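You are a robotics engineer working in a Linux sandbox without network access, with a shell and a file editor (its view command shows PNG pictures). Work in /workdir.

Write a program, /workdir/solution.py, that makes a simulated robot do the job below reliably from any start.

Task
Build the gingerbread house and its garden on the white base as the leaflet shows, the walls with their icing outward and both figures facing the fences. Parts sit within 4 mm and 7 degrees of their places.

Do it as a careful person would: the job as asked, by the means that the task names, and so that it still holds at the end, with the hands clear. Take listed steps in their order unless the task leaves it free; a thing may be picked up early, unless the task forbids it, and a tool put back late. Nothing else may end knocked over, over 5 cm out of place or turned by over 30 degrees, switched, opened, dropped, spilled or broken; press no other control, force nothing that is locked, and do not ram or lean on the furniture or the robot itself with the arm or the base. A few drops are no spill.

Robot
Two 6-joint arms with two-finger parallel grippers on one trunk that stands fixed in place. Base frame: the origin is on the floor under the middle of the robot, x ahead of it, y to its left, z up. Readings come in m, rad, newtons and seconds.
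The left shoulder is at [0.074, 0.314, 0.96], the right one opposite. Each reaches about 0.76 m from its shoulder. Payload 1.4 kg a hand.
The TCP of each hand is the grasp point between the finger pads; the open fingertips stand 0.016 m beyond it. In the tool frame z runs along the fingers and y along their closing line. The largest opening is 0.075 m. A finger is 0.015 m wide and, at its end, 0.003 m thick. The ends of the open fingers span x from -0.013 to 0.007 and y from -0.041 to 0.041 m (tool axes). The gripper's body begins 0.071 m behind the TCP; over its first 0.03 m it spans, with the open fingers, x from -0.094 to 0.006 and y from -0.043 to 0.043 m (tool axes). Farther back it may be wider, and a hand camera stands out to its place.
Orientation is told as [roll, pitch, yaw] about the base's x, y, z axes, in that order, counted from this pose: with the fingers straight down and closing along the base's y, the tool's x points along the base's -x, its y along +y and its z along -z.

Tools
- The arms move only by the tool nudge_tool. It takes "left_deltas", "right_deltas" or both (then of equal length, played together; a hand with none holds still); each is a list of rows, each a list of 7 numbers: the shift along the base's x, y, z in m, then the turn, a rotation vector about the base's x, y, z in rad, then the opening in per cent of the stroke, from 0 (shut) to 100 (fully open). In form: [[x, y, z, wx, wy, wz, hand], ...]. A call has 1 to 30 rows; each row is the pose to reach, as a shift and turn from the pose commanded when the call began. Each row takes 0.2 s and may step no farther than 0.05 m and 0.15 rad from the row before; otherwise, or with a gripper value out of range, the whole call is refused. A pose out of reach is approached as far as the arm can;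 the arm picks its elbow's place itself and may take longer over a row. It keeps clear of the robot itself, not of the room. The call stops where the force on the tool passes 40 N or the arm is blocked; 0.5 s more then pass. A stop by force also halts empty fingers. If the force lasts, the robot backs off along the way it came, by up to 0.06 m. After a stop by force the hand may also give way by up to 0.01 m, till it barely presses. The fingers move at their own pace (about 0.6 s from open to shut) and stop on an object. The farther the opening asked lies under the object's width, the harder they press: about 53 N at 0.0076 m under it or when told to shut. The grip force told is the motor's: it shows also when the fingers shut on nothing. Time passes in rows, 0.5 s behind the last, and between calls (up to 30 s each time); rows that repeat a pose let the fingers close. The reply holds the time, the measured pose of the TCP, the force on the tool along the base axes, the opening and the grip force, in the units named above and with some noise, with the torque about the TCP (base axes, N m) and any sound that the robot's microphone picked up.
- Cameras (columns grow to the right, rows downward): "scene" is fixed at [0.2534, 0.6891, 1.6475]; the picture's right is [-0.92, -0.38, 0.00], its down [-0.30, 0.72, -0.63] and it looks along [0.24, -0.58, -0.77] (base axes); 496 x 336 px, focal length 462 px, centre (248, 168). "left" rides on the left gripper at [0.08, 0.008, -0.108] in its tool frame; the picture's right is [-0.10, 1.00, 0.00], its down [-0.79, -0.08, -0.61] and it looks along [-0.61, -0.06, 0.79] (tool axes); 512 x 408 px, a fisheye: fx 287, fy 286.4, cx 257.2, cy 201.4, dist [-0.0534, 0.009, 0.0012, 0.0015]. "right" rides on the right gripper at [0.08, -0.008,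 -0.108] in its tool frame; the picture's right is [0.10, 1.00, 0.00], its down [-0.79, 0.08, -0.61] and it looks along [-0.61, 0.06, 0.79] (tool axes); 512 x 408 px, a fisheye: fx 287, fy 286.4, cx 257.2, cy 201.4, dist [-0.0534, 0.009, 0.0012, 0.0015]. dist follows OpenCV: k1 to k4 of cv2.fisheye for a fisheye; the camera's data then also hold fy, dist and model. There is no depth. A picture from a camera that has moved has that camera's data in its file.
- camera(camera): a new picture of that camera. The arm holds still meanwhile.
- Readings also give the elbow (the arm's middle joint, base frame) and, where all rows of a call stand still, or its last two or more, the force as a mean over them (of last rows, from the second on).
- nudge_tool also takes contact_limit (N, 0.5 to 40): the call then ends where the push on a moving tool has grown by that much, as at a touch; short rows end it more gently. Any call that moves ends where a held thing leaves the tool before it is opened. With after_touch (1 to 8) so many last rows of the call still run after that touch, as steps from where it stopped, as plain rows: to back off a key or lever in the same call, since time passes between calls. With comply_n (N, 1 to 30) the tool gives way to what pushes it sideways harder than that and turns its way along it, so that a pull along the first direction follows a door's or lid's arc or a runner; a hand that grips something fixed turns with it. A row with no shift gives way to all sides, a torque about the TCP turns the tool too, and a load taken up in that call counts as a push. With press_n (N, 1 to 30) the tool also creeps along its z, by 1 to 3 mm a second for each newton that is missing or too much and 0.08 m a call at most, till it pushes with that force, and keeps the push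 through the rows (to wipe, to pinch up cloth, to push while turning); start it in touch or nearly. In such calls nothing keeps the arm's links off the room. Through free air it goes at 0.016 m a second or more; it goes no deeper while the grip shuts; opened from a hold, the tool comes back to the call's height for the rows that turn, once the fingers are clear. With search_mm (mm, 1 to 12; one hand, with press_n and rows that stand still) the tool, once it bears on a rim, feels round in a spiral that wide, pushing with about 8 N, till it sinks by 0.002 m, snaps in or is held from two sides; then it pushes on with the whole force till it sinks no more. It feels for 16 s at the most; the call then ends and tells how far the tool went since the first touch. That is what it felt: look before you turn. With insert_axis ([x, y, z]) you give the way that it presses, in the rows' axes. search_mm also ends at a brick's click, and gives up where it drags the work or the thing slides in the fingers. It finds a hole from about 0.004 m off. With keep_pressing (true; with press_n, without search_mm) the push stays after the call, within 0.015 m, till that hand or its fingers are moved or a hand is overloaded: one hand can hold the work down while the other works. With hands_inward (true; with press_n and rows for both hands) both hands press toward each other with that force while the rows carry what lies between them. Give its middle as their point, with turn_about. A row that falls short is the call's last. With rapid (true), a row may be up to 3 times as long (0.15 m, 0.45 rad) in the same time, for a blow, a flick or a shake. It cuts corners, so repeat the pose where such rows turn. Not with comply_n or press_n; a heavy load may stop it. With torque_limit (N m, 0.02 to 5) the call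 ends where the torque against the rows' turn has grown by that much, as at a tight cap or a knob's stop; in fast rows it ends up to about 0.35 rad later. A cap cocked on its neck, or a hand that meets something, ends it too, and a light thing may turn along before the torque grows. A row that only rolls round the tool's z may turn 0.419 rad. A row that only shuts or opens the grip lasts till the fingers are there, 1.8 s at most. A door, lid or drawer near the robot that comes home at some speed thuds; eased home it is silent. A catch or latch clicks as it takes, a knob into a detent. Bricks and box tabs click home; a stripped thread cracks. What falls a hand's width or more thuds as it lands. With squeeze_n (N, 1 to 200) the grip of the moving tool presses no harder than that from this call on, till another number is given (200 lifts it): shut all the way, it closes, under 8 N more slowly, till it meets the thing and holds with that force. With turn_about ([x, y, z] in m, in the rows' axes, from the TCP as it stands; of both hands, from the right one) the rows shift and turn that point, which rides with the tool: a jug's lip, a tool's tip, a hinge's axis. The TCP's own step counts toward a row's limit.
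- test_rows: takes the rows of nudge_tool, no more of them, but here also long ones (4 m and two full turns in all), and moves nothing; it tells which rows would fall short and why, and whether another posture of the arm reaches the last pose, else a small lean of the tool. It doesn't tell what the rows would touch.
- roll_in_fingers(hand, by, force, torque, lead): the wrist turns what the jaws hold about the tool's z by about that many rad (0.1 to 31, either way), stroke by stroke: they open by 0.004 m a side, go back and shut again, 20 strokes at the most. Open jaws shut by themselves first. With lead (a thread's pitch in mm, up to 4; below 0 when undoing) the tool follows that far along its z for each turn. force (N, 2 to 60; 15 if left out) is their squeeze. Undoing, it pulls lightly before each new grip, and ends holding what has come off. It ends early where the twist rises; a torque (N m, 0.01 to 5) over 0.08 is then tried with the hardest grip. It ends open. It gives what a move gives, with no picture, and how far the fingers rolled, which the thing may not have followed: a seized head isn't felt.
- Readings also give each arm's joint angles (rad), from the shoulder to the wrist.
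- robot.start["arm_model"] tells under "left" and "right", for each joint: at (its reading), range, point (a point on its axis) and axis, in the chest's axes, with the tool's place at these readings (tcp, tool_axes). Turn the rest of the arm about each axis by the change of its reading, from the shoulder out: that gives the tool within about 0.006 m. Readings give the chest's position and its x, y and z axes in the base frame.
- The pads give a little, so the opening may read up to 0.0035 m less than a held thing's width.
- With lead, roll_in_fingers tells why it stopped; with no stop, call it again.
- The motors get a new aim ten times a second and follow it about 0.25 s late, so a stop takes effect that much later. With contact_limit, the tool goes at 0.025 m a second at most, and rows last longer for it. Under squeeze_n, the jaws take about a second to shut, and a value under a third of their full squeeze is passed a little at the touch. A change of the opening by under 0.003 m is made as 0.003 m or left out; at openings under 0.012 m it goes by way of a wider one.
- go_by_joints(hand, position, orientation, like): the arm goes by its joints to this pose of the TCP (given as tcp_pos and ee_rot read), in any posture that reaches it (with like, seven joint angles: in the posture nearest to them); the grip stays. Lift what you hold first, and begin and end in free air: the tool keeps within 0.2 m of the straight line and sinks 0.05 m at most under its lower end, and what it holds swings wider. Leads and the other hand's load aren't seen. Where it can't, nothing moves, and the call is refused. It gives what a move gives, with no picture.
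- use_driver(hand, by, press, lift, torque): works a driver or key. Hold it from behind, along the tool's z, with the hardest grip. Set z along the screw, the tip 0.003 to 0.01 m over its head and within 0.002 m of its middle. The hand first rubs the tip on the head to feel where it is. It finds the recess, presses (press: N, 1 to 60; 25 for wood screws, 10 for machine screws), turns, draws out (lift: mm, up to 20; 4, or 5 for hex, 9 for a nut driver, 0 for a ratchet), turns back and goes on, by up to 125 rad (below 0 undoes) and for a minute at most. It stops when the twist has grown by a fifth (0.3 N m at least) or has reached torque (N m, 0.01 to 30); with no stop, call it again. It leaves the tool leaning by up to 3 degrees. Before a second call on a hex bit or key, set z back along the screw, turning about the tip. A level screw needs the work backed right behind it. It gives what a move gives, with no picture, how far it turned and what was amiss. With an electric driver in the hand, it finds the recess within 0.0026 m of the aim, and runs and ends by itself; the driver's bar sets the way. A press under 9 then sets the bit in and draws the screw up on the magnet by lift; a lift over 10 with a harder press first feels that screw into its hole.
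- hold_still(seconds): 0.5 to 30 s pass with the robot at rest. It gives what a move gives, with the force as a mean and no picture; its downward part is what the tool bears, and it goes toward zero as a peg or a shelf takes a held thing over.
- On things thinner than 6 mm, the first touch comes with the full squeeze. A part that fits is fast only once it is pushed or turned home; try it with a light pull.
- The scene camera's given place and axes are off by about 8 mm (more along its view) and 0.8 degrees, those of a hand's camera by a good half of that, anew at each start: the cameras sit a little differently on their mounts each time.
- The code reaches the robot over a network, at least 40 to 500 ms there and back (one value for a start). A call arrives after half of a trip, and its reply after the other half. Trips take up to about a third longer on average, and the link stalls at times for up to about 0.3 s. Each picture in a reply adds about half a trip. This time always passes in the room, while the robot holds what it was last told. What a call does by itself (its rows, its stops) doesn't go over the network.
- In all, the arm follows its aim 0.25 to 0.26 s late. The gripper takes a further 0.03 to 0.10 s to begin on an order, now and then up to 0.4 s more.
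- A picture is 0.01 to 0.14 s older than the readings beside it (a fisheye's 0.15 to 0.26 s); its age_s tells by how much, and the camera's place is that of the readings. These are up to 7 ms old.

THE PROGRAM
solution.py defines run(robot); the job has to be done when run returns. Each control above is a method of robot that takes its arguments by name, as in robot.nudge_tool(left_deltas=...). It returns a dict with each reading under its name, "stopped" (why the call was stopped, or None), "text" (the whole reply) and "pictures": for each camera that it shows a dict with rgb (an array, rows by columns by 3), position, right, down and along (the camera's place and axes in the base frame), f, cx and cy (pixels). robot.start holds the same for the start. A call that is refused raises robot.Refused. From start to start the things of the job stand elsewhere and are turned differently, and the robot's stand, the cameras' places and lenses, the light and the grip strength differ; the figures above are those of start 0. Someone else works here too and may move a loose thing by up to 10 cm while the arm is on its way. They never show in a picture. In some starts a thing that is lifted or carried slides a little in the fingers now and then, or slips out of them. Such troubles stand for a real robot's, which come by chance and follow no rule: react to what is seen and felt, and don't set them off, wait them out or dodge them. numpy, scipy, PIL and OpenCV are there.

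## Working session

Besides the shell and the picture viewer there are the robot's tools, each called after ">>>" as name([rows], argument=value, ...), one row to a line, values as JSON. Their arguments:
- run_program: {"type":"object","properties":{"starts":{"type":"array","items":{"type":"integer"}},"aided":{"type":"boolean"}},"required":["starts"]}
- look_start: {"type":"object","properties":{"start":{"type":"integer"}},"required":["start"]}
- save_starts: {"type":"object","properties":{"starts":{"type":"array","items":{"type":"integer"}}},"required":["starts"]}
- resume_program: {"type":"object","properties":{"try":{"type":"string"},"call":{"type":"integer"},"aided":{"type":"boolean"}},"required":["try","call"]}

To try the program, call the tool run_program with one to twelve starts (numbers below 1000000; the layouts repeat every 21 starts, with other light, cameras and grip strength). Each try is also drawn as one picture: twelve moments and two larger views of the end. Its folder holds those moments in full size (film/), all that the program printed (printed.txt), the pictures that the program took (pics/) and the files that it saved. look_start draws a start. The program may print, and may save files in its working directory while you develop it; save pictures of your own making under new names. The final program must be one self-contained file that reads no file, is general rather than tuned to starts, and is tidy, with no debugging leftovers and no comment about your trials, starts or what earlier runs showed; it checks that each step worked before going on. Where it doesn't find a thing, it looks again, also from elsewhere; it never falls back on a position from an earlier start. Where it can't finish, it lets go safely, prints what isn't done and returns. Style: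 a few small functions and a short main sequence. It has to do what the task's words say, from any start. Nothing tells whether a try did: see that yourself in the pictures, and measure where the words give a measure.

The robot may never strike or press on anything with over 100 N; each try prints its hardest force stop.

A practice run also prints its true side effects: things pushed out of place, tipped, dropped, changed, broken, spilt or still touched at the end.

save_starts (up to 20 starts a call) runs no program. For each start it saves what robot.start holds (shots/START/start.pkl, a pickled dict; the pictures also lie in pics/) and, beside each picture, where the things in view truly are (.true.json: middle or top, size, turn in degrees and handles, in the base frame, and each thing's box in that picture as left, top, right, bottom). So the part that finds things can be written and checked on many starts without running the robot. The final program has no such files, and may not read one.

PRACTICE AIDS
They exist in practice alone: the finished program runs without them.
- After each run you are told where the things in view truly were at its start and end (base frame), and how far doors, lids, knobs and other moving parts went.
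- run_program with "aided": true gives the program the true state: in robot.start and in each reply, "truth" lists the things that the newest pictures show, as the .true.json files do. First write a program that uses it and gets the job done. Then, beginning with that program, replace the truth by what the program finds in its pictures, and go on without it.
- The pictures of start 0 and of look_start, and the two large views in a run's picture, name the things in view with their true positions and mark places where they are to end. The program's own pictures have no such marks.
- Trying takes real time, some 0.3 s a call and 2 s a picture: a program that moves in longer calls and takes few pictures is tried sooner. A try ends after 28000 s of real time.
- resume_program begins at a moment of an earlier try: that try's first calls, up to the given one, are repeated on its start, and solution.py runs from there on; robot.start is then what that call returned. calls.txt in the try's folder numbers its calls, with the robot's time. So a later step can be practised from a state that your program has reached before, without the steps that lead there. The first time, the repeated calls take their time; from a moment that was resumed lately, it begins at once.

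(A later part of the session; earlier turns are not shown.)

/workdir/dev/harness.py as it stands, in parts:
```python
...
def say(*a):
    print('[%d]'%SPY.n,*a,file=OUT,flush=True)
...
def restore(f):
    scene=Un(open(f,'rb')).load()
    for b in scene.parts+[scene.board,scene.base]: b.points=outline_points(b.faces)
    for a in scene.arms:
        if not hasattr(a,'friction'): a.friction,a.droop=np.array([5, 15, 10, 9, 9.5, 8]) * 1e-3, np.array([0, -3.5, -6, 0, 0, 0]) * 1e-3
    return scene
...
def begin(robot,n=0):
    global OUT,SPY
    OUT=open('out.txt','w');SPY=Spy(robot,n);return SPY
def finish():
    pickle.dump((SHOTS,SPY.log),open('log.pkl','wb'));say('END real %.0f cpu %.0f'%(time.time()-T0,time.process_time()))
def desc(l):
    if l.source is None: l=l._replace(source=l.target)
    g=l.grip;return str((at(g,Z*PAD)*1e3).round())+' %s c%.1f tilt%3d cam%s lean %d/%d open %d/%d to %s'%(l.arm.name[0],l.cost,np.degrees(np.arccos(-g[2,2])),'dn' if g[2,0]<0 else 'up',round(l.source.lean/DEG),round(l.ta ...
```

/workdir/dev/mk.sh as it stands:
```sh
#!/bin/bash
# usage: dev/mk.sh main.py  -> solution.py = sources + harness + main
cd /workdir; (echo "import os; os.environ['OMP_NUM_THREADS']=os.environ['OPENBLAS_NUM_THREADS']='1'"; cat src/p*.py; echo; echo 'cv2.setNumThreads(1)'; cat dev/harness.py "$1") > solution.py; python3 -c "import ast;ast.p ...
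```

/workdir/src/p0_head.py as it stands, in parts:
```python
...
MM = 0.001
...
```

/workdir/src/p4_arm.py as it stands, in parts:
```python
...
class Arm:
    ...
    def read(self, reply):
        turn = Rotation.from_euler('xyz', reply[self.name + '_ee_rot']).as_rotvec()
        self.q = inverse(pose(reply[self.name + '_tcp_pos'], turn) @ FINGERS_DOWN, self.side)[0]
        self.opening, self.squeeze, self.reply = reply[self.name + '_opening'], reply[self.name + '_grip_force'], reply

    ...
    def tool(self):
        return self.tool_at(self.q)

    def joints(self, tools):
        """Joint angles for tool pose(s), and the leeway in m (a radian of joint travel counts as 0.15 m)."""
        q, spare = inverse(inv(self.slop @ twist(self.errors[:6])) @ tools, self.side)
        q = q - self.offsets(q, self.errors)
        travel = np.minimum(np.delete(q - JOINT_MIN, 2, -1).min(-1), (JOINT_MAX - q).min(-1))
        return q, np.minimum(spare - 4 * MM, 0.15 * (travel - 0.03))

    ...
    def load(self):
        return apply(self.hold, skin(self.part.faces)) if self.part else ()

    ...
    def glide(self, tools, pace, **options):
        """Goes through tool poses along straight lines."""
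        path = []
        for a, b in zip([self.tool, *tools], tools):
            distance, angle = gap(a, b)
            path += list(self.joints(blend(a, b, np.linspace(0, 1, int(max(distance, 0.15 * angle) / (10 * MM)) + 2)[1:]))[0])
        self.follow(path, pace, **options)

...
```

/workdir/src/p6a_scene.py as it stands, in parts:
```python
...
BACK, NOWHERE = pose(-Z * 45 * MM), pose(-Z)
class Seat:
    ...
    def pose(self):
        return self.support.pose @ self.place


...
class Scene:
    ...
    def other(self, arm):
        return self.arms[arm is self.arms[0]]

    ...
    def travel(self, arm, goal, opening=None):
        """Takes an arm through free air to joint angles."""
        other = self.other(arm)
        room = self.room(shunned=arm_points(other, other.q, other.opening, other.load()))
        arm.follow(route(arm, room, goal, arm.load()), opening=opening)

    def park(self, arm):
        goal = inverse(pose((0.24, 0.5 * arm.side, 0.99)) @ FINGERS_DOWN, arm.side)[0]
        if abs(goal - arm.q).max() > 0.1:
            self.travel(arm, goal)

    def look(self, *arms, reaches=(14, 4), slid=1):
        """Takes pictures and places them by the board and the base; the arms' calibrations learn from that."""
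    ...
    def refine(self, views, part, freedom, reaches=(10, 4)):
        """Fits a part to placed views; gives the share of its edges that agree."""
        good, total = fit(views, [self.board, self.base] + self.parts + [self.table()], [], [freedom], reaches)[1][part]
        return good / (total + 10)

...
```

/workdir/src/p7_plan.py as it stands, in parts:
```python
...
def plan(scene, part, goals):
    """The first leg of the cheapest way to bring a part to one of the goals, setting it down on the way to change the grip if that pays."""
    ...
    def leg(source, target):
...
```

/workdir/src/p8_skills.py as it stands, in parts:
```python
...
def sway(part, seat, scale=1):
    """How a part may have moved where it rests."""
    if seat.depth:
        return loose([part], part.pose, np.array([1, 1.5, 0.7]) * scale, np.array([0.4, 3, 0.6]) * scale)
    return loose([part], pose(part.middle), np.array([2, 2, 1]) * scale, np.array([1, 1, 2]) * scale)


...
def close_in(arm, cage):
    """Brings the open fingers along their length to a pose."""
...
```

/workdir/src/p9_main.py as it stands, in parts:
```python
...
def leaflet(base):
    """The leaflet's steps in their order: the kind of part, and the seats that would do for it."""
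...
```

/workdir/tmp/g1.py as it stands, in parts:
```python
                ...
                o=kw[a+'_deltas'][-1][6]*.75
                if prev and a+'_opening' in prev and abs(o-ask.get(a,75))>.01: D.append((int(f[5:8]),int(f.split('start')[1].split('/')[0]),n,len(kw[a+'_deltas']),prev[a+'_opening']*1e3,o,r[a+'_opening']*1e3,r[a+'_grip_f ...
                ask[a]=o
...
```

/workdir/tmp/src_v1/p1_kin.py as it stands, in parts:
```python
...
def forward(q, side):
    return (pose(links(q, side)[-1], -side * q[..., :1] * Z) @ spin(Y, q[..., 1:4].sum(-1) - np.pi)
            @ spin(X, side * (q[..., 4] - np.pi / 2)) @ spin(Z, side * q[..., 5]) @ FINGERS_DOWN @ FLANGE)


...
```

```bash
cd /workdir; sed -i "s/if prev and a+'_opening' in prev and abs/if prev and a+'_opening' in prev and a+'_opening' in r and abs/" tmp/g1.py; python3 tmp/g1.py
```

```text
3993
open one 1532 e-s 0.79/-0.00 e-2s 0.06/-0.25 err -0.00 +- 0.31
open multi 16 e-s 0.74/0.02 e-2s 0.25/-0.92 err -0.04 +- 0.27
close 3-5 one 471 e-s 0.69/0.01 e-2s 0.10/-0.95 err 0.30 +- 0.15
close 3-5 multi 30 e-s 0.73/0.02 e-2s 0.36/-0.98 err 0.35 +- 0.68
close 5-12 one 96 e-s 0.82/0.02 e-2s 0.10/-0.13 err -0.02 +- 0.32
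close 5-12 multi 38 e-s 0.84/0.02 e-2s 0.29/0.58 err 0.42 +- 0.58
close >12 one 127 e-s 0.76/0.04 e-2s 0.16/-0.16 err 0.10 +- 0.30
close >12 multi 62 e-s 0.64/0.03 e-2s 0.14/0.11 err -0.02 +- 0.41
from 75 one 12 e-s 0.20/0.28 e-2s 0.28/-0.20 err 0.08 +- 0.36
from 75 multi 46 e-s 0.52/0.02 e-2s 0.29/-0.07 err 0.03 +- 0.20
to <12 one 793 e-s 0.11/-0.13 e-2s 0.73/-0.02 err 0.11 +- 0.57
to <12 multi 210 e-s 0.12/0.07 e-2s 0.35/-0.10 err 0.46 +- 1.58
to 8-12 one 175 e-s 0.30/-0.09 e-2s 0.61/0.01 err -0.04 +- 0.52
to 8-12 multi 90 e-s 0.28/0.02 e-2s 0.33/-0.13 err 0.16 +- 0.60
[[ 1.  74.9 25.  25.2  0.   1.2]
 [30.  74.9 25.  25.2  0.   8.1]
 [27.  75.  25.  25.   0.1  6.9]
 [30.  74.9 30.  29.4  0.   7.2]
 [ 1.  74.4  9.5  8.6  0.1  1.2]
 [ 1.  75.  20.  20.4  0.1  1.2]
 [30.  75.1 25.  24.8  0.1  7.4]
 [24.  75.  25.  25.5  0.   6. ]
 [30.  74.9 27.  27.   0.   8.2]
 [30.  74.9 27.  26.6  0.1  7.3]
 [23.  75.  30.  30.3  0.   5.6]
 [30.  75.  30.  30.   0.1  7.5]
 [22.  75.  40.  40.   0.   5.6]
 [20.  75.1 40.  40.   0.1  5.4]
 [11.  75.  40.  40.   0.1  4.2]
 [23.  75.2 40.  40.   0.1  5.9]
 [18.  75.  40.  40.   0.2  5.3]
 [20.  75.  40.  40.   0.   5.3]
 [11.  75.  40.  40.   0.   4.3]
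 [24.  74.9 27.  27.3  0.1  5.6]]
```

```bash
cd /workdir; cat > tmp/g2.py <<'E'
import numpy as np
np.set_printoptions(precision=2,suppress=True,linewidth=200)
D=np.load('tmp/G.npy');run,st,n,rows,s,a,e,F,t,F0=D.T
E=2*s-2*np.round((2*s-a)/2)
k=(rows==1)&(a<8)&(a>5.5)&(s>11)&~((run==29)&(st==32))&~((run==27)&(st==32))
for lo in np.arange(-1,1,.2):
    m=k&(E-a>=lo)&(E-a<lo+.2)
    print('E-a %.1f: n %d  held %d (F %.1f..%.1f)  event %d  wait %d'%(lo,m.sum(),(F[m]>2.5).sum(),F[m&(F>2.5)].min(initial=99),F[m].max(),((t[m]>1.45)&(t[m]<4)).sum(),(t[m]>4).sum()))
m=k&(t>1.45)&(t<4);print(np.c_[run,st,n,s,a,E,e,F,t][m])
m=(rows==1)&(a>10)&(F>1.5);print(np.c_[run,st,n,s,a,e,F,t][m])
E
python3 tmp/g2.py
```

```text
E-a -1.0: n 58  held 29 (F 3.1..6.2)  event 4  wait 0
E-a -0.8: n 54  held 27 (F 3.0..5.0)  event 2  wait 0
E-a -0.6: n 44  held 36 (F 2.6..5.2)  event 0  wait 0
E-a -0.4: n 30  held 8 (F 2.6..4.2)  event 1  wait 0
E-a -0.2: n 12  held 3 (F 2.7..3.2)  event 1  wait 4
E-a -0.0: n 34  held 1 (F 3.1..3.1)  event 0  wait 10
E-a 0.2: n 45  held 1 (F 32.9..32.9)  event 9  wait 7
E-a 0.4: n 47  held 0 (F 99.0..1.3)  event 6  wait 18
E-a 0.6: n 54  held 1 (F 6.1..6.1)  event 3  wait 4
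E-a 0.8: n 15  held 2 (F 5.0..5.4)  event 0  wait 0
[[ 21.     3.   188.    22.5    7.88   7.     7.3    0.1    1.5 ]
 [ 28.    11.    39.    20.5    6.6    7.     4.7   32.9    1.6 ]
 [ 28.    11.    66.    19.8    6.6    7.6    7.     0.1    1.7 ]
 [ 28.    11.   203.    19.8    6.6    7.6    7.3    0.     1.8 ]
 [ 28.    14.    63.    19.8    6.6    7.6    7.     0.1    1.9 ]
 [ 28.    14.    86.    20.5    6.6    7.     6.7    0.1    1.9 ]
 [ 28.    14.   144.    19.5    6.6    7.     7.     0.     1.9 ]
 [ 28.    14.   148.    20.2    6.6    6.4    6.7    0.1    1.6 ]
 [ 28.    14.   209.    19.8    6.6    7.6    7.     0.     1.9 ]
 [ 28.    14.   233.    19.8    6.6    7.6    7.     0.1    1.5 ]
 [ 28.     3.    76.    17.5    6.6    7.     7.     0.1    2.1 ]
 [ 28.     3.   130.    19.8    6.6    7.6    6.7    0.1    2.2 ]
 [ 28.     3.   228.    19.5    6.6    7.     7.3    0.     2.1 ]
 [ 28.     3.   238.    18.     6.6    6.     6.3    0.     1.5 ]
 [ 29.    53.    32.    16.7    6.6    7.4    6.6    0.1    1.6 ]
 [ 29.    53.   103.    12.4    6.6    6.8    6.6    0.     1.9 ]
 [ 29.    53.   132.    26.5    6.6    7.     7.     0.     1.7 ]
 [ 29.    53.   161.    16.5    6.6    7.     6.6    0.1    1.9 ]
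 [ 29.    53.   218.    16.3    6.6    6.6    7.3    0.1    1.7 ]
 [ 29.    53.   269.    22.8    6.6    5.6    7.1    0.1    1.7 ]
 [ 29.    74.   109.    11.4    6.6    6.8    6.9    0.1    1.8 ]
 [ 29.    74.   142.    30.9    6.6    5.8    7.2    0.     1.8 ]
 [ 29.    74.   161.    17.7    6.6    7.4    6.9    0.     1.8 ]
 [ 29.    74.   208.    24.9    6.6    5.8    6.9    0.2    1.8 ]
 [ 29.    74.   255.    14.4    6.6    6.8    7.2    0.1    1.9 ]
 [ 29.    74.   334.    28.5    6.6    7.     7.2    0.     1.8 ]
 [ 29.    74.   393.    28.5    6.6    7.     6.6    0.     1.8 ]
 [ 32.    11.   138.    22.6    6.6    7.2    7.     0.2    1.7 ]
 [ 32.    11.   328.    19.5    6.6    7.     6.5    0.1    1.7 ]
 [ 32.    11.   679.    22.6    6.6    7.2    7.     0.     1.7 ]
 [ 32.    11.   716.    22.4    5.6    4.8    6.     0.2    1.7 ]
 [ 32.    11.   788.    25.7    6.6    7.4    6.8    0.     1.7 ]]
[[ 20.   11.   35.   56.9  41.5  41.6   3.7   1. ]
 [ 20.   11.   36.   41.6  38.5  41.3  18.9   1. ]
 [ 20.   11.   40.   42.4  38.5  41.3  19.6   1.3]
 [ 20.   11.   44.   42.4  38.5  41.3  20.6   1.3]
 [ 20.   11.   48.   43.4  38.5  41.3  19.9   1. ]
 [ 20.   11.   52.   44.5  38.5  41.3  20.5   1. ]
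 [ 20.   11.   56.   46.3  38.5  41.3  20.1   1. ]
 [ 20.   11.   60.   52.3  38.5  41.3  19.9   1. ]
 [ 20.   11.   64.   41.6  37.5  41.1  28.1   1. ]
 [ 20.   11.   68.   42.1  37.5  41.3  25.8   1. ]
 [ 20.   11.   72.   42.4  37.5  41.3  25.3   1. ]
 [ 20.   11.   76.   43.4  37.5  41.3  24.8   1.1]
 [ 20.   11.   80.   44.2  37.5  41.3  25.5   1. ]
 [ 20.   11.   84.   46.3  37.5  41.3  25.3   1. ]
 [ 20.   11.   88.   52.3  37.5  41.3  25.1   1. ]
 [ 20.   11.   92.   41.6  36.5  41.1  33.7   1.2]
 [ 20.   11.   96.   42.1  36.5  41.1  29.9   1. ]
 [ 20.   11.  100.   42.1  36.5  41.1  30.6   1.5]
 [ 20.   11.  104.   43.2  36.5  41.1  30.5   1.5]
 [ 20.   11.  108.   44.2  36.5  41.1  30.4   1.5]
 [ 20.   11.  112.   46.3  36.5  41.1  30.9   1.5]
 [ 20.   11.  116.   52.3  36.5  41.1  30.5   1.6]
 [ 20.   11.  119.   58.2  41.5  41.6   2.4   1. ]
 [ 20.   11.  120.   41.6  38.5  41.3  19.3   1. ]
 [ 20.   11.  124.   42.4  38.5  41.3  20.7   1.2]
 [ 20.   11.  128.   42.4  38.5  41.3  19.6   1.2]
 [ 20.   11.  132.   43.4  38.5  41.3  20.    1.2]
 [ 20.   11.  136.   44.2  38.5  41.3  20.3   1. ]
 [ 20.   11.  140.   46.3  38.5  41.3  20.3   0.8]
 [ 20.   11.  144.   52.5  38.5  41.3  19.7   1. ]
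 [ 20.   11.  147.   58.2  41.5  41.6   1.8   1. ]
 [ 20.   11.  148.   41.6  37.5  41.1  28.4   1.2]
 [ 20.   11.  152.   42.1  37.5  41.1  24.8   1.2]
 [ 20.   11.  156.   42.1  37.5  41.1  25.1   1. ]
 [ 20.   11.  160.   43.2  37.5  41.1  25.3   1. ]
 [ 20.   11.  164.   44.2  37.5  41.1  25.3   1. ]
 [ 20.   11.  168.   46.3  37.5  41.1  25.    1. ]
 [ 20.   11.  172.   52.3  37.5  41.1  25.    1. ]
 [ 20.   11.  176.   41.6  36.5  41.1  33.4   1.2]
 [ 20.   11.  180.   42.1  36.5  41.1  30.1   1.6]
 [ 20.   11.  184.   42.1  36.5  41.1  30.    1.5]
 [ 20.   11.  188.   43.2  36.5  41.1  30.3   1.5]
 [ 20.   11.  192.   44.2  36.5  41.1  30.7   1.6]
 [ 20.   11.  196.   46.3  36.5  41.1  30.6   1.5]
 [ 20.   11.  200.   52.3  36.5  41.1  30.1   1.6]
 [ 20.   11.  203.   58.   41.5  41.6   2.4   1. ]
 [ 20.   11.  204.   41.6  38.5  41.3  18.9   1.3]
 [ 20.   11.  208.   42.4  38.5  41.3  20.4   1.2]
 [ 20.   11.  212.   42.4  38.5  41.3  19.8   1.4]
 [ 20.   11.  216.   43.4  38.5  41.3  20.2   1. ]
 [ 20.   11.  220.   44.2  38.5  41.3  19.9   1. ]
 [ 20.   11.  224.   46.3  38.5  41.3  20.1   1. ]
 [ 20.   11.  228.   52.3  38.5  41.3  20.    1. ]
 [ 20.   11.  231.   58.2  41.5  41.6   1.9   1. ]
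 [ 20.   11.  232.   41.6  37.5  41.1  28.    1. ]
 [ 20.   11.  236.   42.1  37.5  41.1  25.    1. ]
 [ 20.   11.  240.   42.1  37.5  41.1  25.4   1.2]
 [ 20.   11.  244.   43.2  37.5  41.1  25.1   1. ]
 [ 20.   11.  248.   44.2  37.5  41.1  25.7   1. ]
 [ 20.   11.  252.   46.3  37.5  41.1  25.    1. ]
 [ 20.   11.  256.   52.3  37.5  41.1  24.9   1. ]
 [ 20.   11.  259.   58.2  41.5  41.6   2.2   1. ]
 [ 20.   11.  260.   41.6  36.5  41.1  33.9   1.2]
 [ 20.   11.  264.   42.1  36.5  41.1  29.7   1.2]
 [ 20.   11.  268.   42.1  36.5  41.1  30.1   1.5]
 [ 20.   11.  272.   43.2  36.5  41.1  30.3   1.5]
 [ 20.   11.  276.   44.2  36.5  41.1  29.9   1.6]
 [ 20.   11.  280.   46.   36.5  41.1  30.3   1.5]
 [ 20.   11.  284.   52.   36.5  41.1  30.1   1.5]
 [ 20.   11.  287.   58.   41.5  41.6   1.7   1. ]
 [ 20.   11.  288.   41.6  38.5  41.3  18.3   1. ]
 [ 20.   11.  292.   42.4  38.5  41.3  20.6   1.3]
 [ 20.   11.  296.   42.4  38.5  41.3  19.7   1.3]
 [ 20.   11.  300.   43.4  38.5  41.1  20.3   1.2]
 [ 20.   11.  304.   44.2  38.5  41.3  20.5   1. ]
 [ 20.   11.  308.   46.3  38.5  41.3  19.8   1. ]
 [ 20.   11.  312.   52.3  38.5  41.3  20.1   1.2]
 [ 20.   11.  315.   58.2  41.5  41.6   1.8   1. ]
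 [ 20.   11.  316.   41.6  37.5  41.1  28.1   1.2]
 [ 20.   11.  320.   42.1  37.5  41.1  25.    1.2]
 [ 20.   11.  324.   42.1  37.5  41.1  25.4   1.2]
 [ 20.   11.  328.   43.2  37.5  41.1  25.1   0.9]
 [ 20.   11.  332.   44.2  37.5  41.1  24.9   1. ]
 [ 20.   11.  336.   46.3  37.5  41.1  25.    1. ]
 [ 20.   11.  340.   52.3  37.5  41.1  25.    1. ]
 [ 20.   11.  343.   58.2  41.5  41.6   1.9   1. ]
 [ 20.   11.  344.   41.6  36.5  41.1  29.8   1.5]
 [ 20.   11.  348.   42.1  36.5  41.1  29.4   1.3]
 [ 20.   11.  352.   42.1  36.5  41.1  30.4   1.2]
 [ 20.   11.  356.   43.2  36.5  41.1  30.3   1.5]
 [ 20.   11.  360.   44.2  36.5  41.1  31.4   1. ]
 [ 20.   11.  364.   46.   36.5  41.1  30.6   1.6]
 [ 20.   11.  368.   52.   36.5  41.1  30.3   1.5]
 [ 32.    0.   60.   44.   24.6  25.8   6.3   2. ]
 [ 32.   11.  518.   40.   18.6  17.9   8.4   1.2]
 [ 32.   11.  552.   39.   18.6  17.9   8.6   1.2]
 [ 32.   11.  589.   41.1  24.6  25.5   5.    1. ]]
```

```bash
cd /workdir; cat > tmp/g3.py <<'E'
import numpy as np
np.set_printoptions(precision=2,suppress=True,linewidth=200)
D=np.load('tmp/G.npy');run,st,n,rows,s,a,e,F,t,F0=D.T
m=(s<3)|(a<2);print(np.c_[run,st,n,rows,s,a,e,F,t][m][:20])
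m=(s>74)&(a<70)
for A in np.unique(a[m].round(1)):
    k=m&(a.round(1)==A);print(A,e[k],rows[k].astype(int))
m=(a>74);print(np.c_[s,e][m][:10].T)
E
python3 tmp/g3.py
```

```text
[[ 13.    11.    33.     1.    25.2    0.     3.9   50.8    1.  ]
 [ 13.    11.    49.     1.     2.9   25.    25.     0.     1.5 ]
 [ 13.    11.    59.     1.    25.     0.     3.4   50.9    1.  ]
 [ 13.    14.    34.     1.    25.     0.     3.8   54.     1.1 ]
 [ 13.    14.    59.     1.    15.     0.     3.8   54.4    1.2 ]
 [ 13.    14.    72.     1.     2.9   25.    25.     0.1    2.3 ]
 [ 13.     3.    35.     1.    15.5    0.     0.    41.6    1.3 ]
 [ 20.    11.    98.     1.     2.6   25.    24.7    0.     1.  ]
 [ 20.    11.   102.     1.     2.9   25.    24.7    0.1    1.  ]
 [ 20.    11.   118.     1.     2.9   25.    24.7    0.1    1.  ]
 [ 20.    11.   190.     1.     2.9   25.    24.7    0.1    1.  ]
 [ 20.    11.   202.     1.     2.6   25.    24.7    0.1    1.  ]
 [ 20.    11.   262.     1.     2.6   25.    24.4    0.2    1.  ]
 [ 20.    11.   270.     1.     2.9   25.    25.     0.1    1.  ]
 [ 20.    11.   278.     1.     2.9   25.    25.     0.1    1.  ]
 [ 20.    11.   366.     1.     2.6   25.    24.7    0.     1.  ]
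 [ 21.    11.    12.     6.    14.     1.05   0.    39.4    1.8 ]
 [ 21.    11.    13.     1.     0.     9.26   9.9    0.2    0.8 ]
 [ 21.    11.    14.     1.     9.9    1.47   2.1    0.2    1.2 ]
 [ 21.    11.    15.     1.     2.1   23.5   22.9    0.2    1.  ]]
9.5 [ 9.8  9.6  8.6 10. ] [1 1 1 1]
18.6 [18.9] [30]
20.0 [20.4 20.4 19.8 19.8] [1 1 1 1]
23.1 [22.7] [23]
23.6 [23.8] [1]
25.0 [25.2 25.  25.2 25.  25.2 24.8 25.4 25.3 25.5 24.9 25.2] [ 1  1 30 27  1 30 24 30 24 30 24]
26.6 [26.9] [30]
27.0 [27.  27.  26.6 27.  27.3] [30 18 30 25 24]
30.0 [29.4 30.3 30.4 30.  30. ] [30 23 30 23 30]
31.1 [30.7] [23]
40.0 [40. 40. 40. 40. 40. 40. 40. 40. 40. 40. 40. 40. 40. 40. 40. 40. 40. 40. 40. 40. 40. 40. 40.] [20 29 22 23 26 20 21 17 11 30 13 23 17 30 18 30 17 20 11 30 11 30 17]
60.0 [60.1] [30]
[[74.9 74.9 74.9 74.9 74.9  9.8 74.9 74.9 74.9 74.9]
 [74.9 74.9 74.9 74.9 74.9 74.8 74.9 74.9 74.9 74.9]]
```

```bash
cd /workdir; cat > dev/g1.py <<'E'
import numpy as np
def run(robot):
    out=open('out.txt','w');rng=np.random.default_rng(1)
    def go(o):
        r=robot.nudge_tool(left_deltas=[[0,0,0,0,0,0,o/.75]]);return r['left_opening']*1e3
    for seq in ([40,27,23,19,15,27,6.5,27,23,19],[75,27,23,19,15,27,6.5],[75,50,44,40,27,23,19,15,6.5],[0,27,23,19,15,27,6.5],[0,25,6.5],[13.5,7.3,20,7.3,40,27,23,19,15],[75,40,27,6.5],[75,60,40,6.5],[75,70,66,62,58,54,50,46,42,38,34,30,26,6.5],[0,13,6.5],[0,40,27,6.5],[75,6.5]):
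        print(' '.join('%g>%.2f'%(o,go(o)) for o in seq),file=out,flush=True)
E
cp dev/g1.py solution.py
```

```text
(no output)
```

>>> run_program(starts=[32,53,74])

```text
start 32: the program ran to its end; ended at 83 s after 76 calls; force stops 0; side effects: none; picture: runs/033_start32/film.png
truly, at the start (base frame, m): gingerbread gable middle [0.535, 0.245, 0.807], turned -90.0 degrees; gingerbread wall middle [0.425, 0.245, 0.784], turned -90.0 degrees; gingerbread roof panel middle [0.437, -0.248, 0.764], turned 0.0 degrees; gingerbread figure middle [0.31, 0.287, 0.787], turned -90.0 degrees; wafer fence middle [0.28, 0.055, 0.772], turned -90.0 degrees; gingerbread gable middle [0.48, 0.245, 0.807], turned -90.0 degrees; gingerbread wall middle [0.37, 0.245, 0.784], turned -90.0 degrees; gingerbread roof panel middle [0.567, -0.23, 0.764], turned -71.0 degrees; gingerbread figure middle [0.31, 0.203, 0.787], turned -90.0 degrees; wafer fence middle [0.28, -0.055, 0.772], turned -90.0 degrees; chocolate chimney middle [0.344, -0.194, 0.772], turned 81.0 degrees; forked tree half middle [0.28, -0.165, 0.792], turned -90.0 degrees; pointed tree half middle [0.28, -0.268, 0.799], turned -90.0 degrees; peppermint stick middle [0.35, -0.285, 0.787], turned -90.0 degrees; pastry board middle [0.42, 0.0, 0.754], turned -90.0 degrees; grooved house base middle [0.46, 0.0, 0.763], turned -90.0 degrees
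truly, at the end (base frame, m): gingerbread gable middle [0.535, 0.245, 0.807], turned -90.0 degrees; gingerbread wall middle [0.425, 0.245, 0.784], turned -90.0 degrees; gingerbread roof panel middle [0.437, -0.248, 0.764], turned 0.0 degrees; gingerbread figure middle [0.31, 0.287, 0.787], turned -90.0 degrees; wafer fence middle [0.28, 0.055, 0.772], turned -90.0 degrees; gingerbread gable middle [0.48, 0.245, 0.807], turned -90.0 degrees; gingerbread wall middle [0.37, 0.245, 0.784], turned -90.0 degrees; gingerbread roof panel middle [0.567, -0.23, 0.764], turned -71.0 degrees; gingerbread figure middle [0.31, 0.203, 0.787], turned -90.0 degrees; wafer fence middle [0.28, -0.055, 0.772], turned -90.0 degrees; chocolate chimney middle [0.344, -0.194, 0.772], turned 81.0 degrees; forked tree half middle [0.28, -0.165, 0.792], turned -90.0 degrees; pointed tree half middle [0.28, -0.268, 0.799], turned -90.0 degrees; peppermint stick middle [0.35, -0.285, 0.787], turned -90.0 degrees; pastry board middle [0.42, 0.0, 0.754], turned -90.0 degrees; grooved house base middle [0.46, 0.0, 0.763], turned -90.0 degrees

start 53: the program ran to its end; ended at 75 s after 76 calls; force stops 0; side effects: none; picture: runs/033_start53/film.png
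truly, at the start (base frame, m): gingerbread gable middle [0.535, 0.245, 0.807], turned -90.0 degrees; gingerbread wall middle [0.425, 0.245, 0.784], turned -90.0 degrees; gingerbread roof panel middle [0.437, -0.248, 0.764], turned 0.0 degrees; gingerbread figure middle [0.31, 0.287, 0.787], turned -90.0 degrees; wafer fence middle [0.28, 0.055, 0.772], turned -90.0 degrees; gingerbread gable middle [0.48, 0.245, 0.807], turned -90.0 degrees; gingerbread wall middle [0.37, 0.245, 0.784], turned -90.0 degrees; gingerbread roof panel middle [0.567, -0.23, 0.764], turned -71.0 degrees; gingerbread figure middle [0.31, 0.203, 0.787], turned -90.0 degrees; wafer fence middle [0.28, -0.055, 0.772], turned -90.0 degrees; chocolate chimney middle [0.344, -0.194, 0.772], turned 81.0 degrees; forked tree half middle [0.28, -0.165, 0.792], turned -90.0 degrees; pointed tree half middle [0.28, -0.268, 0.799], turned -90.0 degrees; peppermint stick middle [0.35, -0.285, 0.787], turned -90.0 degrees; pastry board middle [0.42, 0.0, 0.754], turned -90.0 degrees; grooved house base middle [0.46, 0.0, 0.763], turned -90.0 degrees
truly, at the end (base frame, m): gingerbread gable middle [0.535, 0.245, 0.807], turned -90.0 degrees; gingerbread wall middle [0.425, 0.245, 0.784], turned -90.0 degrees; gingerbread roof panel middle [0.437, -0.248, 0.764], turned 0.0 degrees; gingerbread figure middle [0.31, 0.287, 0.787], turned -90.0 degrees; wafer fence middle [0.28, 0.055, 0.772], turned -90.0 degrees; gingerbread gable middle [0.48, 0.245, 0.807], turned -90.0 degrees; gingerbread wall middle [0.37, 0.245, 0.784], turned -90.0 degrees; gingerbread roof panel middle [0.567, -0.23, 0.764], turned -71.0 degrees; gingerbread figure middle [0.31, 0.203, 0.787], turned -90.0 degrees; wafer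 fence middle [0.28, -0.055, 0.772], turned -90.0 degrees; chocolate chimney middle [0.344, -0.194, 0.772], turned 81.0 degrees; forked tree half middle [0.28, -0.165, 0.792], turned -90.0 degrees; pointed tree half middle [0.28, -0.268, 0.799], turned -90.0 degrees; peppermint stick middle [0.35, -0.285, 0.787], turned -90.0 degrees; pastry board middle [0.42, 0.0, 0.754], turned -90.0 degrees; grooved house base middle [0.46, 0.0, 0.763], turned -90.0 degrees

start 74: the program ran to its end; ended at 86 s after 76 calls; force stops 0; side effects: none; picture: runs/033_start74/film.png
truly, at the start (base frame, m): gingerbread gable middle [0.535, 0.245, 0.807], turned -90.0 degrees; gingerbread wall middle [0.425, 0.245, 0.784], turned -90.0 degrees; gingerbread roof panel middle [0.437, -0.248, 0.764], turned 0.0 degrees; gingerbread figure middle [0.31, 0.287, 0.787], turned -90.0 degrees; wafer fence middle [0.28, 0.055, 0.772], turned -90.0 degrees; gingerbread gable middle [0.48, 0.245, 0.807], turned -90.0 degrees; gingerbread wall middle [0.37, 0.245, 0.784], turned -90.0 degrees; gingerbread roof panel middle [0.567, -0.23, 0.764], turned -71.0 degrees; gingerbread figure middle [0.31, 0.203, 0.787], turned -90.0 degrees; wafer fence middle [0.28, -0.055, 0.772], turned -90.0 degrees; chocolate chimney middle [0.344, -0.194, 0.772], turned 81.0 degrees; forked tree half middle [0.28, -0.165, 0.792], turned -90.0 degrees; pointed tree half middle [0.28, -0.268, 0.799], turned -90.0 degrees; peppermint stick middle [0.35, -0.285, 0.787], turned -90.0 degrees; pastry board middle [0.42, 0.0, 0.754], turned -90.0 degrees; grooved house base middle [0.46, 0.0, 0.763], turned -90.0 degrees
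truly, at the end (base frame, m): gingerbread gable middle [0.535, 0.245, 0.807], turned -90.0 degrees; gingerbread wall middle [0.425, 0.245, 0.784], turned -90.0 degrees; gingerbread roof panel middle [0.437, -0.248, 0.764], turned 0.0 degrees; gingerbread figure middle [0.31, 0.287, 0.787], turned -90.0 degrees; wafer fence middle [0.28, 0.055, 0.772], turned -90.0 degrees; gingerbread gable middle [0.48, 0.245, 0.807], turned -90.0 degrees; gingerbread wall middle [0.37, 0.245, 0.784], turned -90.0 degrees; gingerbread roof panel middle [0.567, -0.23, 0.764], turned -71.0 degrees; gingerbread figure middle [0.31, 0.203, 0.787], turned -90.0 degrees; wafer fence middle [0.28, -0.055, 0.772], turned -90.0 degrees; chocolate chimney middle [0.344, -0.194, 0.772], turned 81.0 degrees; forked tree half middle [0.28, -0.165, 0.792], turned -90.0 degrees; pointed tree half middle [0.28, -0.268, 0.799], turned -90.0 degrees; peppermint stick middle [0.35, -0.285, 0.787], turned -90.0 degrees; pastry board middle [0.42, 0.0, 0.754], turned -90.0 degrees; grooved house base middle [0.46, 0.0, 0.763], turned -90.0 degrees
```

```bash
cd /workdir; for d in runs/033*; do echo $d; cat $d/out.txt; done
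```

```text
runs/033_start32
40>40.00 27>27.00 23>23.00 19>18.90 15>15.10 27>27.00 6.5>5.90 27>27.00 23>23.00 19>18.90
75>75.10 27>27.30 23>23.50 19>19.40 15>15.40 27>27.30 6.5>7.00
75>74.80 50>50.00 44>44.00 40>40.00 27>27.00 23>23.00 19>18.90 15>14.90 6.5>5.70
0>0.00 27>27.00 23>23.00 19>18.90 15>15.10 27>27.00 6.5>5.90
0>0.00 25>25.10 6.5>5.90
13.5>13.00 7.3>8.10 20>20.00 7.3>8.10 40>40.00 27>27.00 23>23.00 19>18.90 15>15.10
75>74.80 40>39.70 27>26.70 6.5>7.30
75>75.10 60>59.90 40>40.00 6.5>5.90
75>75.10 70>69.90 66>65.90 62>62.10 58>58.10 54>54.00 50>50.00 46>45.90 42>42.10 38>38.10 34>34.00 30>30.00 26>25.90 6.5>5.90
0>0.00 13>13.00 6.5>5.90
0>0.00 40>40.00 27>27.00 6.5>5.90
75>75.10 6.5>5.90
runs/033_start53
40>39.90 27>27.00 23>23.00 19>19.00 15>15.00 27>27.00 6.5>6.00 27>27.00 23>23.00 19>19.00
75>75.00 27>27.20 23>23.10 19>19.20 15>15.10 27>27.20 6.5>6.30
75>74.80 50>49.80 44>43.90 40>39.80 27>26.90 23>22.80 19>18.90 15>14.80 6.5>5.60
0>0.00 27>27.00 23>23.00 19>19.00 15>15.00 27>27.00 6.5>6.00
0>0.00 25>25.00 6.5>6.00
13.5>12.90 7.3>8.00 20>20.10 7.3>8.00 40>39.90 27>27.00 23>23.00 19>19.00 15>15.00
75>75.00 40>39.90 27>27.00 6.5>6.00
75>75.00 60>60.00 40>39.90 6.5>6.00
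75>75.00 70>70.00 66>66.00 62>62.10 58>58.00 54>54.10 50>50.00 46>46.10 42>42.00 38>38.10 34>34.00 30>29.90 26>26.00 6.5>6.00
0>0.00 13>12.90 6.5>6.00
0>0.00 40>39.90 27>27.00 6.5>6.00
75>75.00 6.5>5.80
runs/033_start74
40>39.90 27>27.00 23>23.10 19>18.90 15>15.00 27>27.00 6.5>6.00 27>27.00 23>23.10 19>18.90
75>75.00 27>26.70 23>22.50 19>18.60 15>14.70 27>26.70 6.5>7.20
75>75.00 50>50.10 44>44.10 40>39.90 27>27.00 23>23.10 19>18.90 15>15.00 6.5>6.00
0>0.00 27>27.00 23>23.10 19>18.90 15>15.00 27>27.00 6.5>6.00
0>0.00 25>24.90 6.5>6.00
13.5>14.10 7.3>8.10 20>20.10 7.3>8.10 40>39.90 27>27.00 23>23.10 19>18.90 15>15.00
75>75.00 40>39.90 27>27.00 6.5>6.00
75>74.70 60>59.70 40>39.90 6.5>5.70
75>75.00 70>69.90 66>66.00 62>62.10 58>57.90 54>54.00 50>50.10 46>45.90 42>42.00 38>38.10 34>33.90 30>30.00 26>26.10 6.5>6.00
0>0.00 13>12.90 6.5>6.00
0>0.00 40>39.90 27>27.00 6.5>6.00
75>74.70 6.5>6.90
```

```bash
cd /workdir; grep -n CHECKPOINT runs/032_start11/out.txt | head -5; sed -n '188,245p' runs/032_start11/out.txt | cut -c1-190; cat dev/m5.py
```

```text
9:[27] CHECKPOINT calibrated real 87 cpu 8 clock 81
22:[39] CHECKPOINT found real 130 cpu 16 clock 117
26:[39] CHECKPOINT near real 130 cpu 16 clock 117
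52:[101] CHECKPOINT put real 249 cpu 24 clock 218
78:[196] CHECKPOINT put real 412 cpu 31 clock 348
[509] roof [ 0.  0. 18.] r c3.5 tilt 48 camdn lean 0/0 open 39/39 to [35. 30.]
[512]   look [ 89 102] [ 98 140]  
[512]   rest 0.81 [-0.2  1.3  0.6] [-0.3 -0.7 -0.3] | est-true [ 3.8  1.7 -0. ] yaw 0.3 tilt 1/0
[514]   cage [-5.8 -6.4 -1.5] [ 0.7 -0.7 -0.6] 
[515]   cage [-2.2 -1.9  0.3] [ 0.2 -0.3  0. ] 
[516]   cage [-1.5 -0.8 -1.6] [ 0.3 -0.1  0. ] 
[517]   cage [-0.2 -0.9 -0.3] [ 0.2 -0.1 -0.2] 
[518]   pinch 0: 40.0 > 17.9 mm 8.4 N 1.2 s  
[519]   lifted 17.9 mm 7.6 N  
[523]   look [347 355] [599 712]  
[523]   hold 0.34 0.24 8.4 N [0.7 1.5 0.1] [-1.1  1.2  2.1] | est-true [ 3.1  1.7 -2.5] yaw 0.6 tilt 40/38
[526]   look [341 341] [561 694]  
[526]   hold 0.28 0.24 7.9 N [ 1.6  2.  -0.2] [-1.5  1.5  1.6] | est-true [ 4.5  1.5 -2.5] yaw 2.5 tilt 38/38
[526]   hover [ 1.5 -1.1 -1.3] [-0.3  0.2  0. ] 
[529]   look [355 365] [560 693]  
[529]   hold 0.27 0.22 8.2 N [ 1.9  2.1 -0.5] [-1.8  1.8  1.3] | est-true [ 4.2  1.2 -3.5] yaw 1.6 tilt 39/38
[529]   hover [-2.8 -2.2 -2.2] [-0.8  0.4  0.4] 
[532]   look [350 355] [561 693]  
[532]   hold 0.30 0.25 8.4 N [ 2.4  2.5 -0.4] [-1.5  1.3  1.1] | est-true [ 4.8  1.7 -2.9] yaw 1.8 tilt 38/37
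[532]   hover [-2.1 -2.2  0.9] [ 0.1 -0.5  0. ] 
[535]   look [350 356] [566 692]  
[535]   hold 0.29 0.19 7.4 N [ 2.8  2.5 -0.7] [-1.8  1.4  1. ] | est-true [ 5.1  2.3 -3.6] yaw 1.3 tilt 39/38
[535]   hover [ 0.1 -1.8 -2. ] [-0.6  0.3 -0.1] 
[538]   look [356 362] [561 690]  
[538]   hold 0.36 0.29 7.5 N [ 3.3  3.1 -0.6] [-1.4  1.   0.9] | est-true [ 5.9  2.  -3.7] yaw 1.8 tilt 37/37
[538]   hover [-0.9 -3.7  5.1] [ 0.7 -0.5 -0. ] 
[539]   home [ 0.3  1.4 -0.9] [ 0.8 -0.6 -0.3] 
[543]   look [459 461] [592 722]  
[543]   placed 0.38 [-5.4  1.4 -1.6] [-1.4 -0.  -0.6] | est-true [ 1.6 -0.8 -0.4] yaw 0.1 tilt 40/40
[543] CHECKPOINT put real 1090 cpu 148 clock 989
[543] roof [ 0.  0. 18.] r c3.0 tilt  3 camdn lean 0/0 open 39/39 to [ 35. -30.]
[546]   look [174 244] [ 80 102]  
[546]   rest 0.87 [ 0.4 -0.4 -0.5] [-0.1  0.1  0.1] | est-true [ 4.6 -0.4 -1.2] yaw 0.7 tilt 0/0
[548]   cage [-3.1  0.4 -0.7] [0.6 0.  0. ] 
[549]   cage [-4.2  0.4 -2.9] [ 0.2 -0.5 -0. ] 
[550]   cage [-3.5 -0.6 -2.6] [ 0.  -0.5 -0. ] 
[551]   cage [-1.8  2.2 -1.3] [-0.  -0.3  0. ] 
[552]   pinch 0: 39.0 > 17.9 mm 8.6 N 1.2 s  
[553]   lifted 17.9 mm 8.2 N  
[558]   look [480 483] [502 565]  
[558]   hold 0.65 7.8 N [ 0.7 -1.8 -6.5] [-1.5 -0.6  0.6] | est-true [ 3.3  1.2 -6.8] yaw 2.0 tilt 35/37
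[561]   look [459 459] [520 585]  
[561]   hold 0.54 8.4 N [ 0.7 -1.5 -6.3] [-2.1 -0.9  0.8] | est-true [ 2.5  1.3 -5.9] yaw 2.8 tilt 37/39
[561]   hover [ 0.2 -1.6  2.5] [-1.3  1.  -0.5] 
[564]   look [471 475] [508 590]  
[564]   hold 0.58 7.9 N [ 0.7 -1.9 -6.5] [-2.  -1.   0.7] | est-true [ 2.4  1.3 -7. ] yaw 2.9 tilt 38/40
[564]   hover [-0.9  0.9  4.4] [-0.1  1.1 -0.5] 
[567]   look [481 485] [507 589]  
[567]   hold 0.67 8.4 N [ 0.6 -2.  -6.6] [-2.  -0.9  0.7] | est-true [ 1.8  1.3 -8.4] yaw 2.7 tilt 38/40
[567]   hover [-0.5  4.2  5.1] [-0.1  0.8 -0.5] 
[568]   home [-0.4  1.   0.6] [-0.3  1.  -0.5] 
[572]   look [520 520] [499 554]  
[572]   placed 0.80 [ 1.2 -1.2 -2.5] [ 1.6 -0.3 -0.2] | est-true [ 2.2  1.5 -1. ] yaw 0.3 tilt 40/40
[572] CHECKPOINT put real 1186 cpu 158 clock 1053
[572] chimney [ 0.  0. 25.] l c3.4 tilt 36 camdn lean 0/0 open 46/46 to [35.  0.]
[576]   look [157 158] [152 288]  
[576]   rest 0.81 [-0.6  1.1 -0.3] [-0.  -0.2 -0.6] | est-true [ 4.3 -2.9 -0.5] yaw -0.9 tilt 1/0
[578]   cage [-4.7  1.9 -2.6] [-0.4 -0.5  0.4] 
def run(robot):
    robot=begin(robot)
    try:
        S=Scene(robot)
        for arm in S.arms: arm.follow([inverse(pose((0.24, 0.5 * arm.side, 0.99)) @ FINGERS_DOWN, arm.side)[0]])
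        S.find_kit();note('kit',S.board.pose)
        for arm in S.arms:
            S.park(S.other(arm));S.calibrate(arm)
        checkpoint(S,'calibrated')
        for p in S.parts[11:]:
            try: find(S,p);note('FOUND '+p.name,inv(S.board.pose)@p.pose,p)
            except Trouble as e: say('TROUBLE',e)
        checkpoint(S,'found')
    except Exception: say(traceback.format_exc())
    finally: finish()
```

```bash
cd /workdir; cat > dev/g2.py <<'E'
def run(robot):
    robot=begin(robot,39)
    try:
        S=restore('/workdir/runs/032_start11/ck_39.pkl');L,R=S.arms
        def go(arm,o):
            t=arm.reply['clock'];r=robot.nudge_tool(**{arm.name+'_deltas':[[0,0,0,0,0,0,o/.75]]});arm.read(r);arm.grip=o*MM
            if r['stopped']: arm.sent,arm.aim=forward(arm.q,arm.side),arm.q
            return '%g>%.1f %.1fN %.1fs'%(o,arm.opening*1e3,arm.squeeze,r['clock']-t)
        steps=leaflet(S.base)
        for i,k,asks in ((11,5,[21.45,20.45,19.45,19.45,18.45,18.45,19.45,17.45,19.45,16.45,19.45,14.45,19.45]),(12,5,[18.45,18.45,17.45,17.45,18.45,19.45,20.45]),(13,6,[26.45,25.45,25.45,24.45,24.45,25.45,23.45,25.45,22.45,25.45,20,25.45]),(10,11,[12.45,10.5,10.5,10.5,9.5,10.5,8.5,10.5,6.5,10.5,12.45])):
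            p=S.parts[i];leg=plan(S,p,steps[k][1]);arm=leg.arm;st=leg.source;say(desc(leg))
            S.park(S.other(arm));go(arm,0);go(arm,round(st.opening/MM));S.travel(arm,arm.joints(p.seat.pose@st.cage@BACK)[0],st.opening)
            S.refine(S.look(arm),p,sway(p,p.seat));close_in(arm,p.pose@st.cage)
            for a in asks:
                say(p.name,'from %.1f'%(arm.opening*1e3),go(arm,a));go(arm,round(st.opening/MM))
            arm.glide([arm.tool@BACK],0.3);S.park(arm)
    except Exception: say(traceback.format_exc())
    finally: finish()
E
dev/mk.sh dev/g2.py
```

```text
(no output)
```

>>> resume_program(try="032_start11", call=39, aided=true)

```text
start 11: the program ran to its end; ended at 315 s after 126 calls; force stops 0; side effects: ginger roof0 broken; ginger roof1 broken; picture: runs/034_start11/film.png
truly, at the start (base frame, m): gingerbread gable middle [0.535, 0.245, 0.807], turned -90.0 degrees; gingerbread wall middle [0.425, 0.245, 0.784], turned -90.0 degrees; gingerbread roof panel middle [0.437, -0.248, 0.764], turned 0.0 degrees; gingerbread figure middle [0.31, 0.287, 0.787], turned -90.0 degrees; wafer fence middle [0.28, 0.055, 0.772], turned -90.0 degrees; gingerbread gable middle [0.48, 0.245, 0.807], turned -90.0 degrees; gingerbread wall middle [0.37, 0.245, 0.784], turned -90.0 degrees; gingerbread roof panel middle [0.567, -0.23, 0.764], turned -71.0 degrees; gingerbread figure middle [0.31, 0.203, 0.787], turned -90.0 degrees; wafer fence middle [0.28, -0.055, 0.772], turned -90.0 degrees; chocolate chimney middle [0.344, -0.194, 0.772], turned 81.0 degrees; forked tree half middle [0.28, -0.165, 0.792], turned -90.0 degrees; pointed tree half middle [0.28, -0.268, 0.799], turned -90.0 degrees; peppermint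 stick middle [0.35, -0.285, 0.787], turned -90.0 degrees; pastry board middle [0.42, 0.0, 0.754], turned -90.0 degrees; grooved house base middle [0.46, 0.0, 0.763], turned -90.0 degrees
truly, at the end (base frame, m): gingerbread gable middle [0.535, 0.245, 0.807], turned -90.0 degrees; gingerbread wall middle [0.425, 0.245, 0.784], turned -90.0 degrees; gingerbread roof panel middle [0.437, -0.248, 0.764], turned 0.0 degrees; gingerbread figure middle [0.31, 0.287, 0.787], turned -90.0 degrees; wafer fence middle [0.28, 0.055, 0.772], turned -90.0 degrees; gingerbread gable middle [0.48, 0.245, 0.807], turned -90.0 degrees; gingerbread wall middle [0.37, 0.245, 0.784], turned -90.0 degrees; gingerbread roof panel middle [0.57, -0.23, 0.764], turned -72.0 degrees; gingerbread figure middle [0.31, 0.203, 0.787], turned -90.0 degrees; wafer fence middle [0.28, -0.055, 0.772], turned -90.0 degrees; chocolate chimney middle [0.345, -0.194, 0.772], turned 80.0 degrees; forked tree half middle [0.28, -0.165, 0.792], turned -90.0 degrees; pointed tree half middle [0.28, -0.268, 0.799], turned -90.0 degrees; peppermint stick middle [0.351, -0.286, 0.787], turned -90.0 degrees
```

```bash
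cd /workdir; grep -v "cage\|look" runs/034*/out.txt
```

```text
[39] [ 0.  0. 18.] r c3.0 tilt  3 camdn lean 0/0 open 39/39 to [ 35. -30.]
[47] roof from 39.0 21.45>21.1 0.0N 1.1s
[49] roof from 39.0 20.45>20.0 0.6N 1.0s
[51] roof from 39.0 19.45>19.5 1.7N 1.0s
[53] roof from 39.3 19.45>19.5 1.0N 1.0s
[55] STOPPED stopped in row 1 (right hand): the held thing left the tool; the commanded pose is now the measured one
[55] roof from 38.5 18.45>18.2 9.0N 1.2s
[57] roof from 39.0 18.45>18.7 3.3N 1.0s
[59] roof from 38.7 19.45>19.8 0.2N 5.6s
[61] STOPPED stopped in row 1 (right hand): the held thing left the tool; the commanded pose is now the measured one
[61] roof from 38.7 17.45>14.8 46.9N 1.5s
[63] roof from 39.5 19.45>19.5 0.0N 1.0s
[65] roof from 39.5 16.45>16.4 0.7N 1.0s
[67] roof from 39.5 19.45>19.5 0.0N 1.0s
[69] roof from 39.5 14.45>15.3 5.2N 1.0s
[71] roof from 39.5 19.45>19.5 0.1N 1.0s
[74] [ 0.  0. 18.] r c3.0 tilt  0 camdn lean 0/0 open 39/39 to [ 35. -30.]
[81] roof from 39.0 18.45>18.7 4.0N 1.0s
[83] roof from 38.7 18.45>15.6 33.9N 1.2s
[85] roof from 39.0 17.45>17.2 0.6N 1.0s
[87] roof from 39.3 17.45>17.4 0.1N 1.2s
[89] roof from 39.3 18.45>18.2 0.1N 1.0s
[91] roof from 39.3 19.45>19.2 0.0N 1.0s
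[93] roof from 39.3 20.45>20.3 0.1N 1.0s
[97] [ 0.  0. 25.] l c3.2 tilt 36 camdn lean 0/0 open 46/46 to [35.  0.]
[108] chimney from 46.3 26.45>26.5 0.2N 1.0s
[110] chimney from 46.3 25.45>26.0 2.6N 1.0s
[112] chimney from 46.0 25.45>25.7 5.2N 1.0s
[114] chimney from 45.8 24.45>25.5 10.6N 1.8s
[116] chimney from 45.5 24.45>25.5 10.4N 1.5s
[118] STOPPED stopped in row 1 (left hand): the held thing left the tool; the commanded pose is now the measured one
[118] chimney from 45.5 25.45>25.0 47.6N 1.3s
[120] chimney from 46.0 23.45>25.5 14.8N 1.0s
[122] chimney from 45.5 25.45>26.0 2.2N 1.0s
[124] chimney from 46.0 22.45>25.5 19.5N 1.0s
[126] chimney from 46.3 25.45>26.0 2.4N 1.0s
[128] chimney from 46.0 20>25.2 34.5N 1.0s
[130] chimney from 46.0 25.45>25.7 3.9N 1.0s
[134] [ 0.  0. 52.] r c3.0 tilt 20 camdn lean 0/0 open 32/32 to [-85. 120.]
[142] stick from 32.0 12.45>12.0 0.1N 1.0s
[144] stick from 32.0 10.5>11.2 5.5N 1.0s
[146] stick from 32.0 10.5>11.2 5.0N 1.0s
[148] stick from 32.0 10.5>11.2 5.1N 1.0s
[150] stick from 32.0 9.5>10.1 18.6N 1.2s
[152] stick from 32.2 10.5>10.9 4.6N 1.0s
[154] stick from 32.0 8.5>10.4 12.4N 1.0s
[156] stick from 32.5 10.5>11.2 3.4N 1.0s
[158] stick from 32.0 6.5>9.4 25.9N 1.0s
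[160] stick from 32.2 10.5>10.4 1.7N 1.0s
[162] stick from 31.5 12.45>12.5 0.0N 1.0s
[165] END real 235 cpu 8
```

```bash
cd /workdir; python3 dev/show.py 032_11 1.2 2 525 526 560 561
```

```text
(no output)
```

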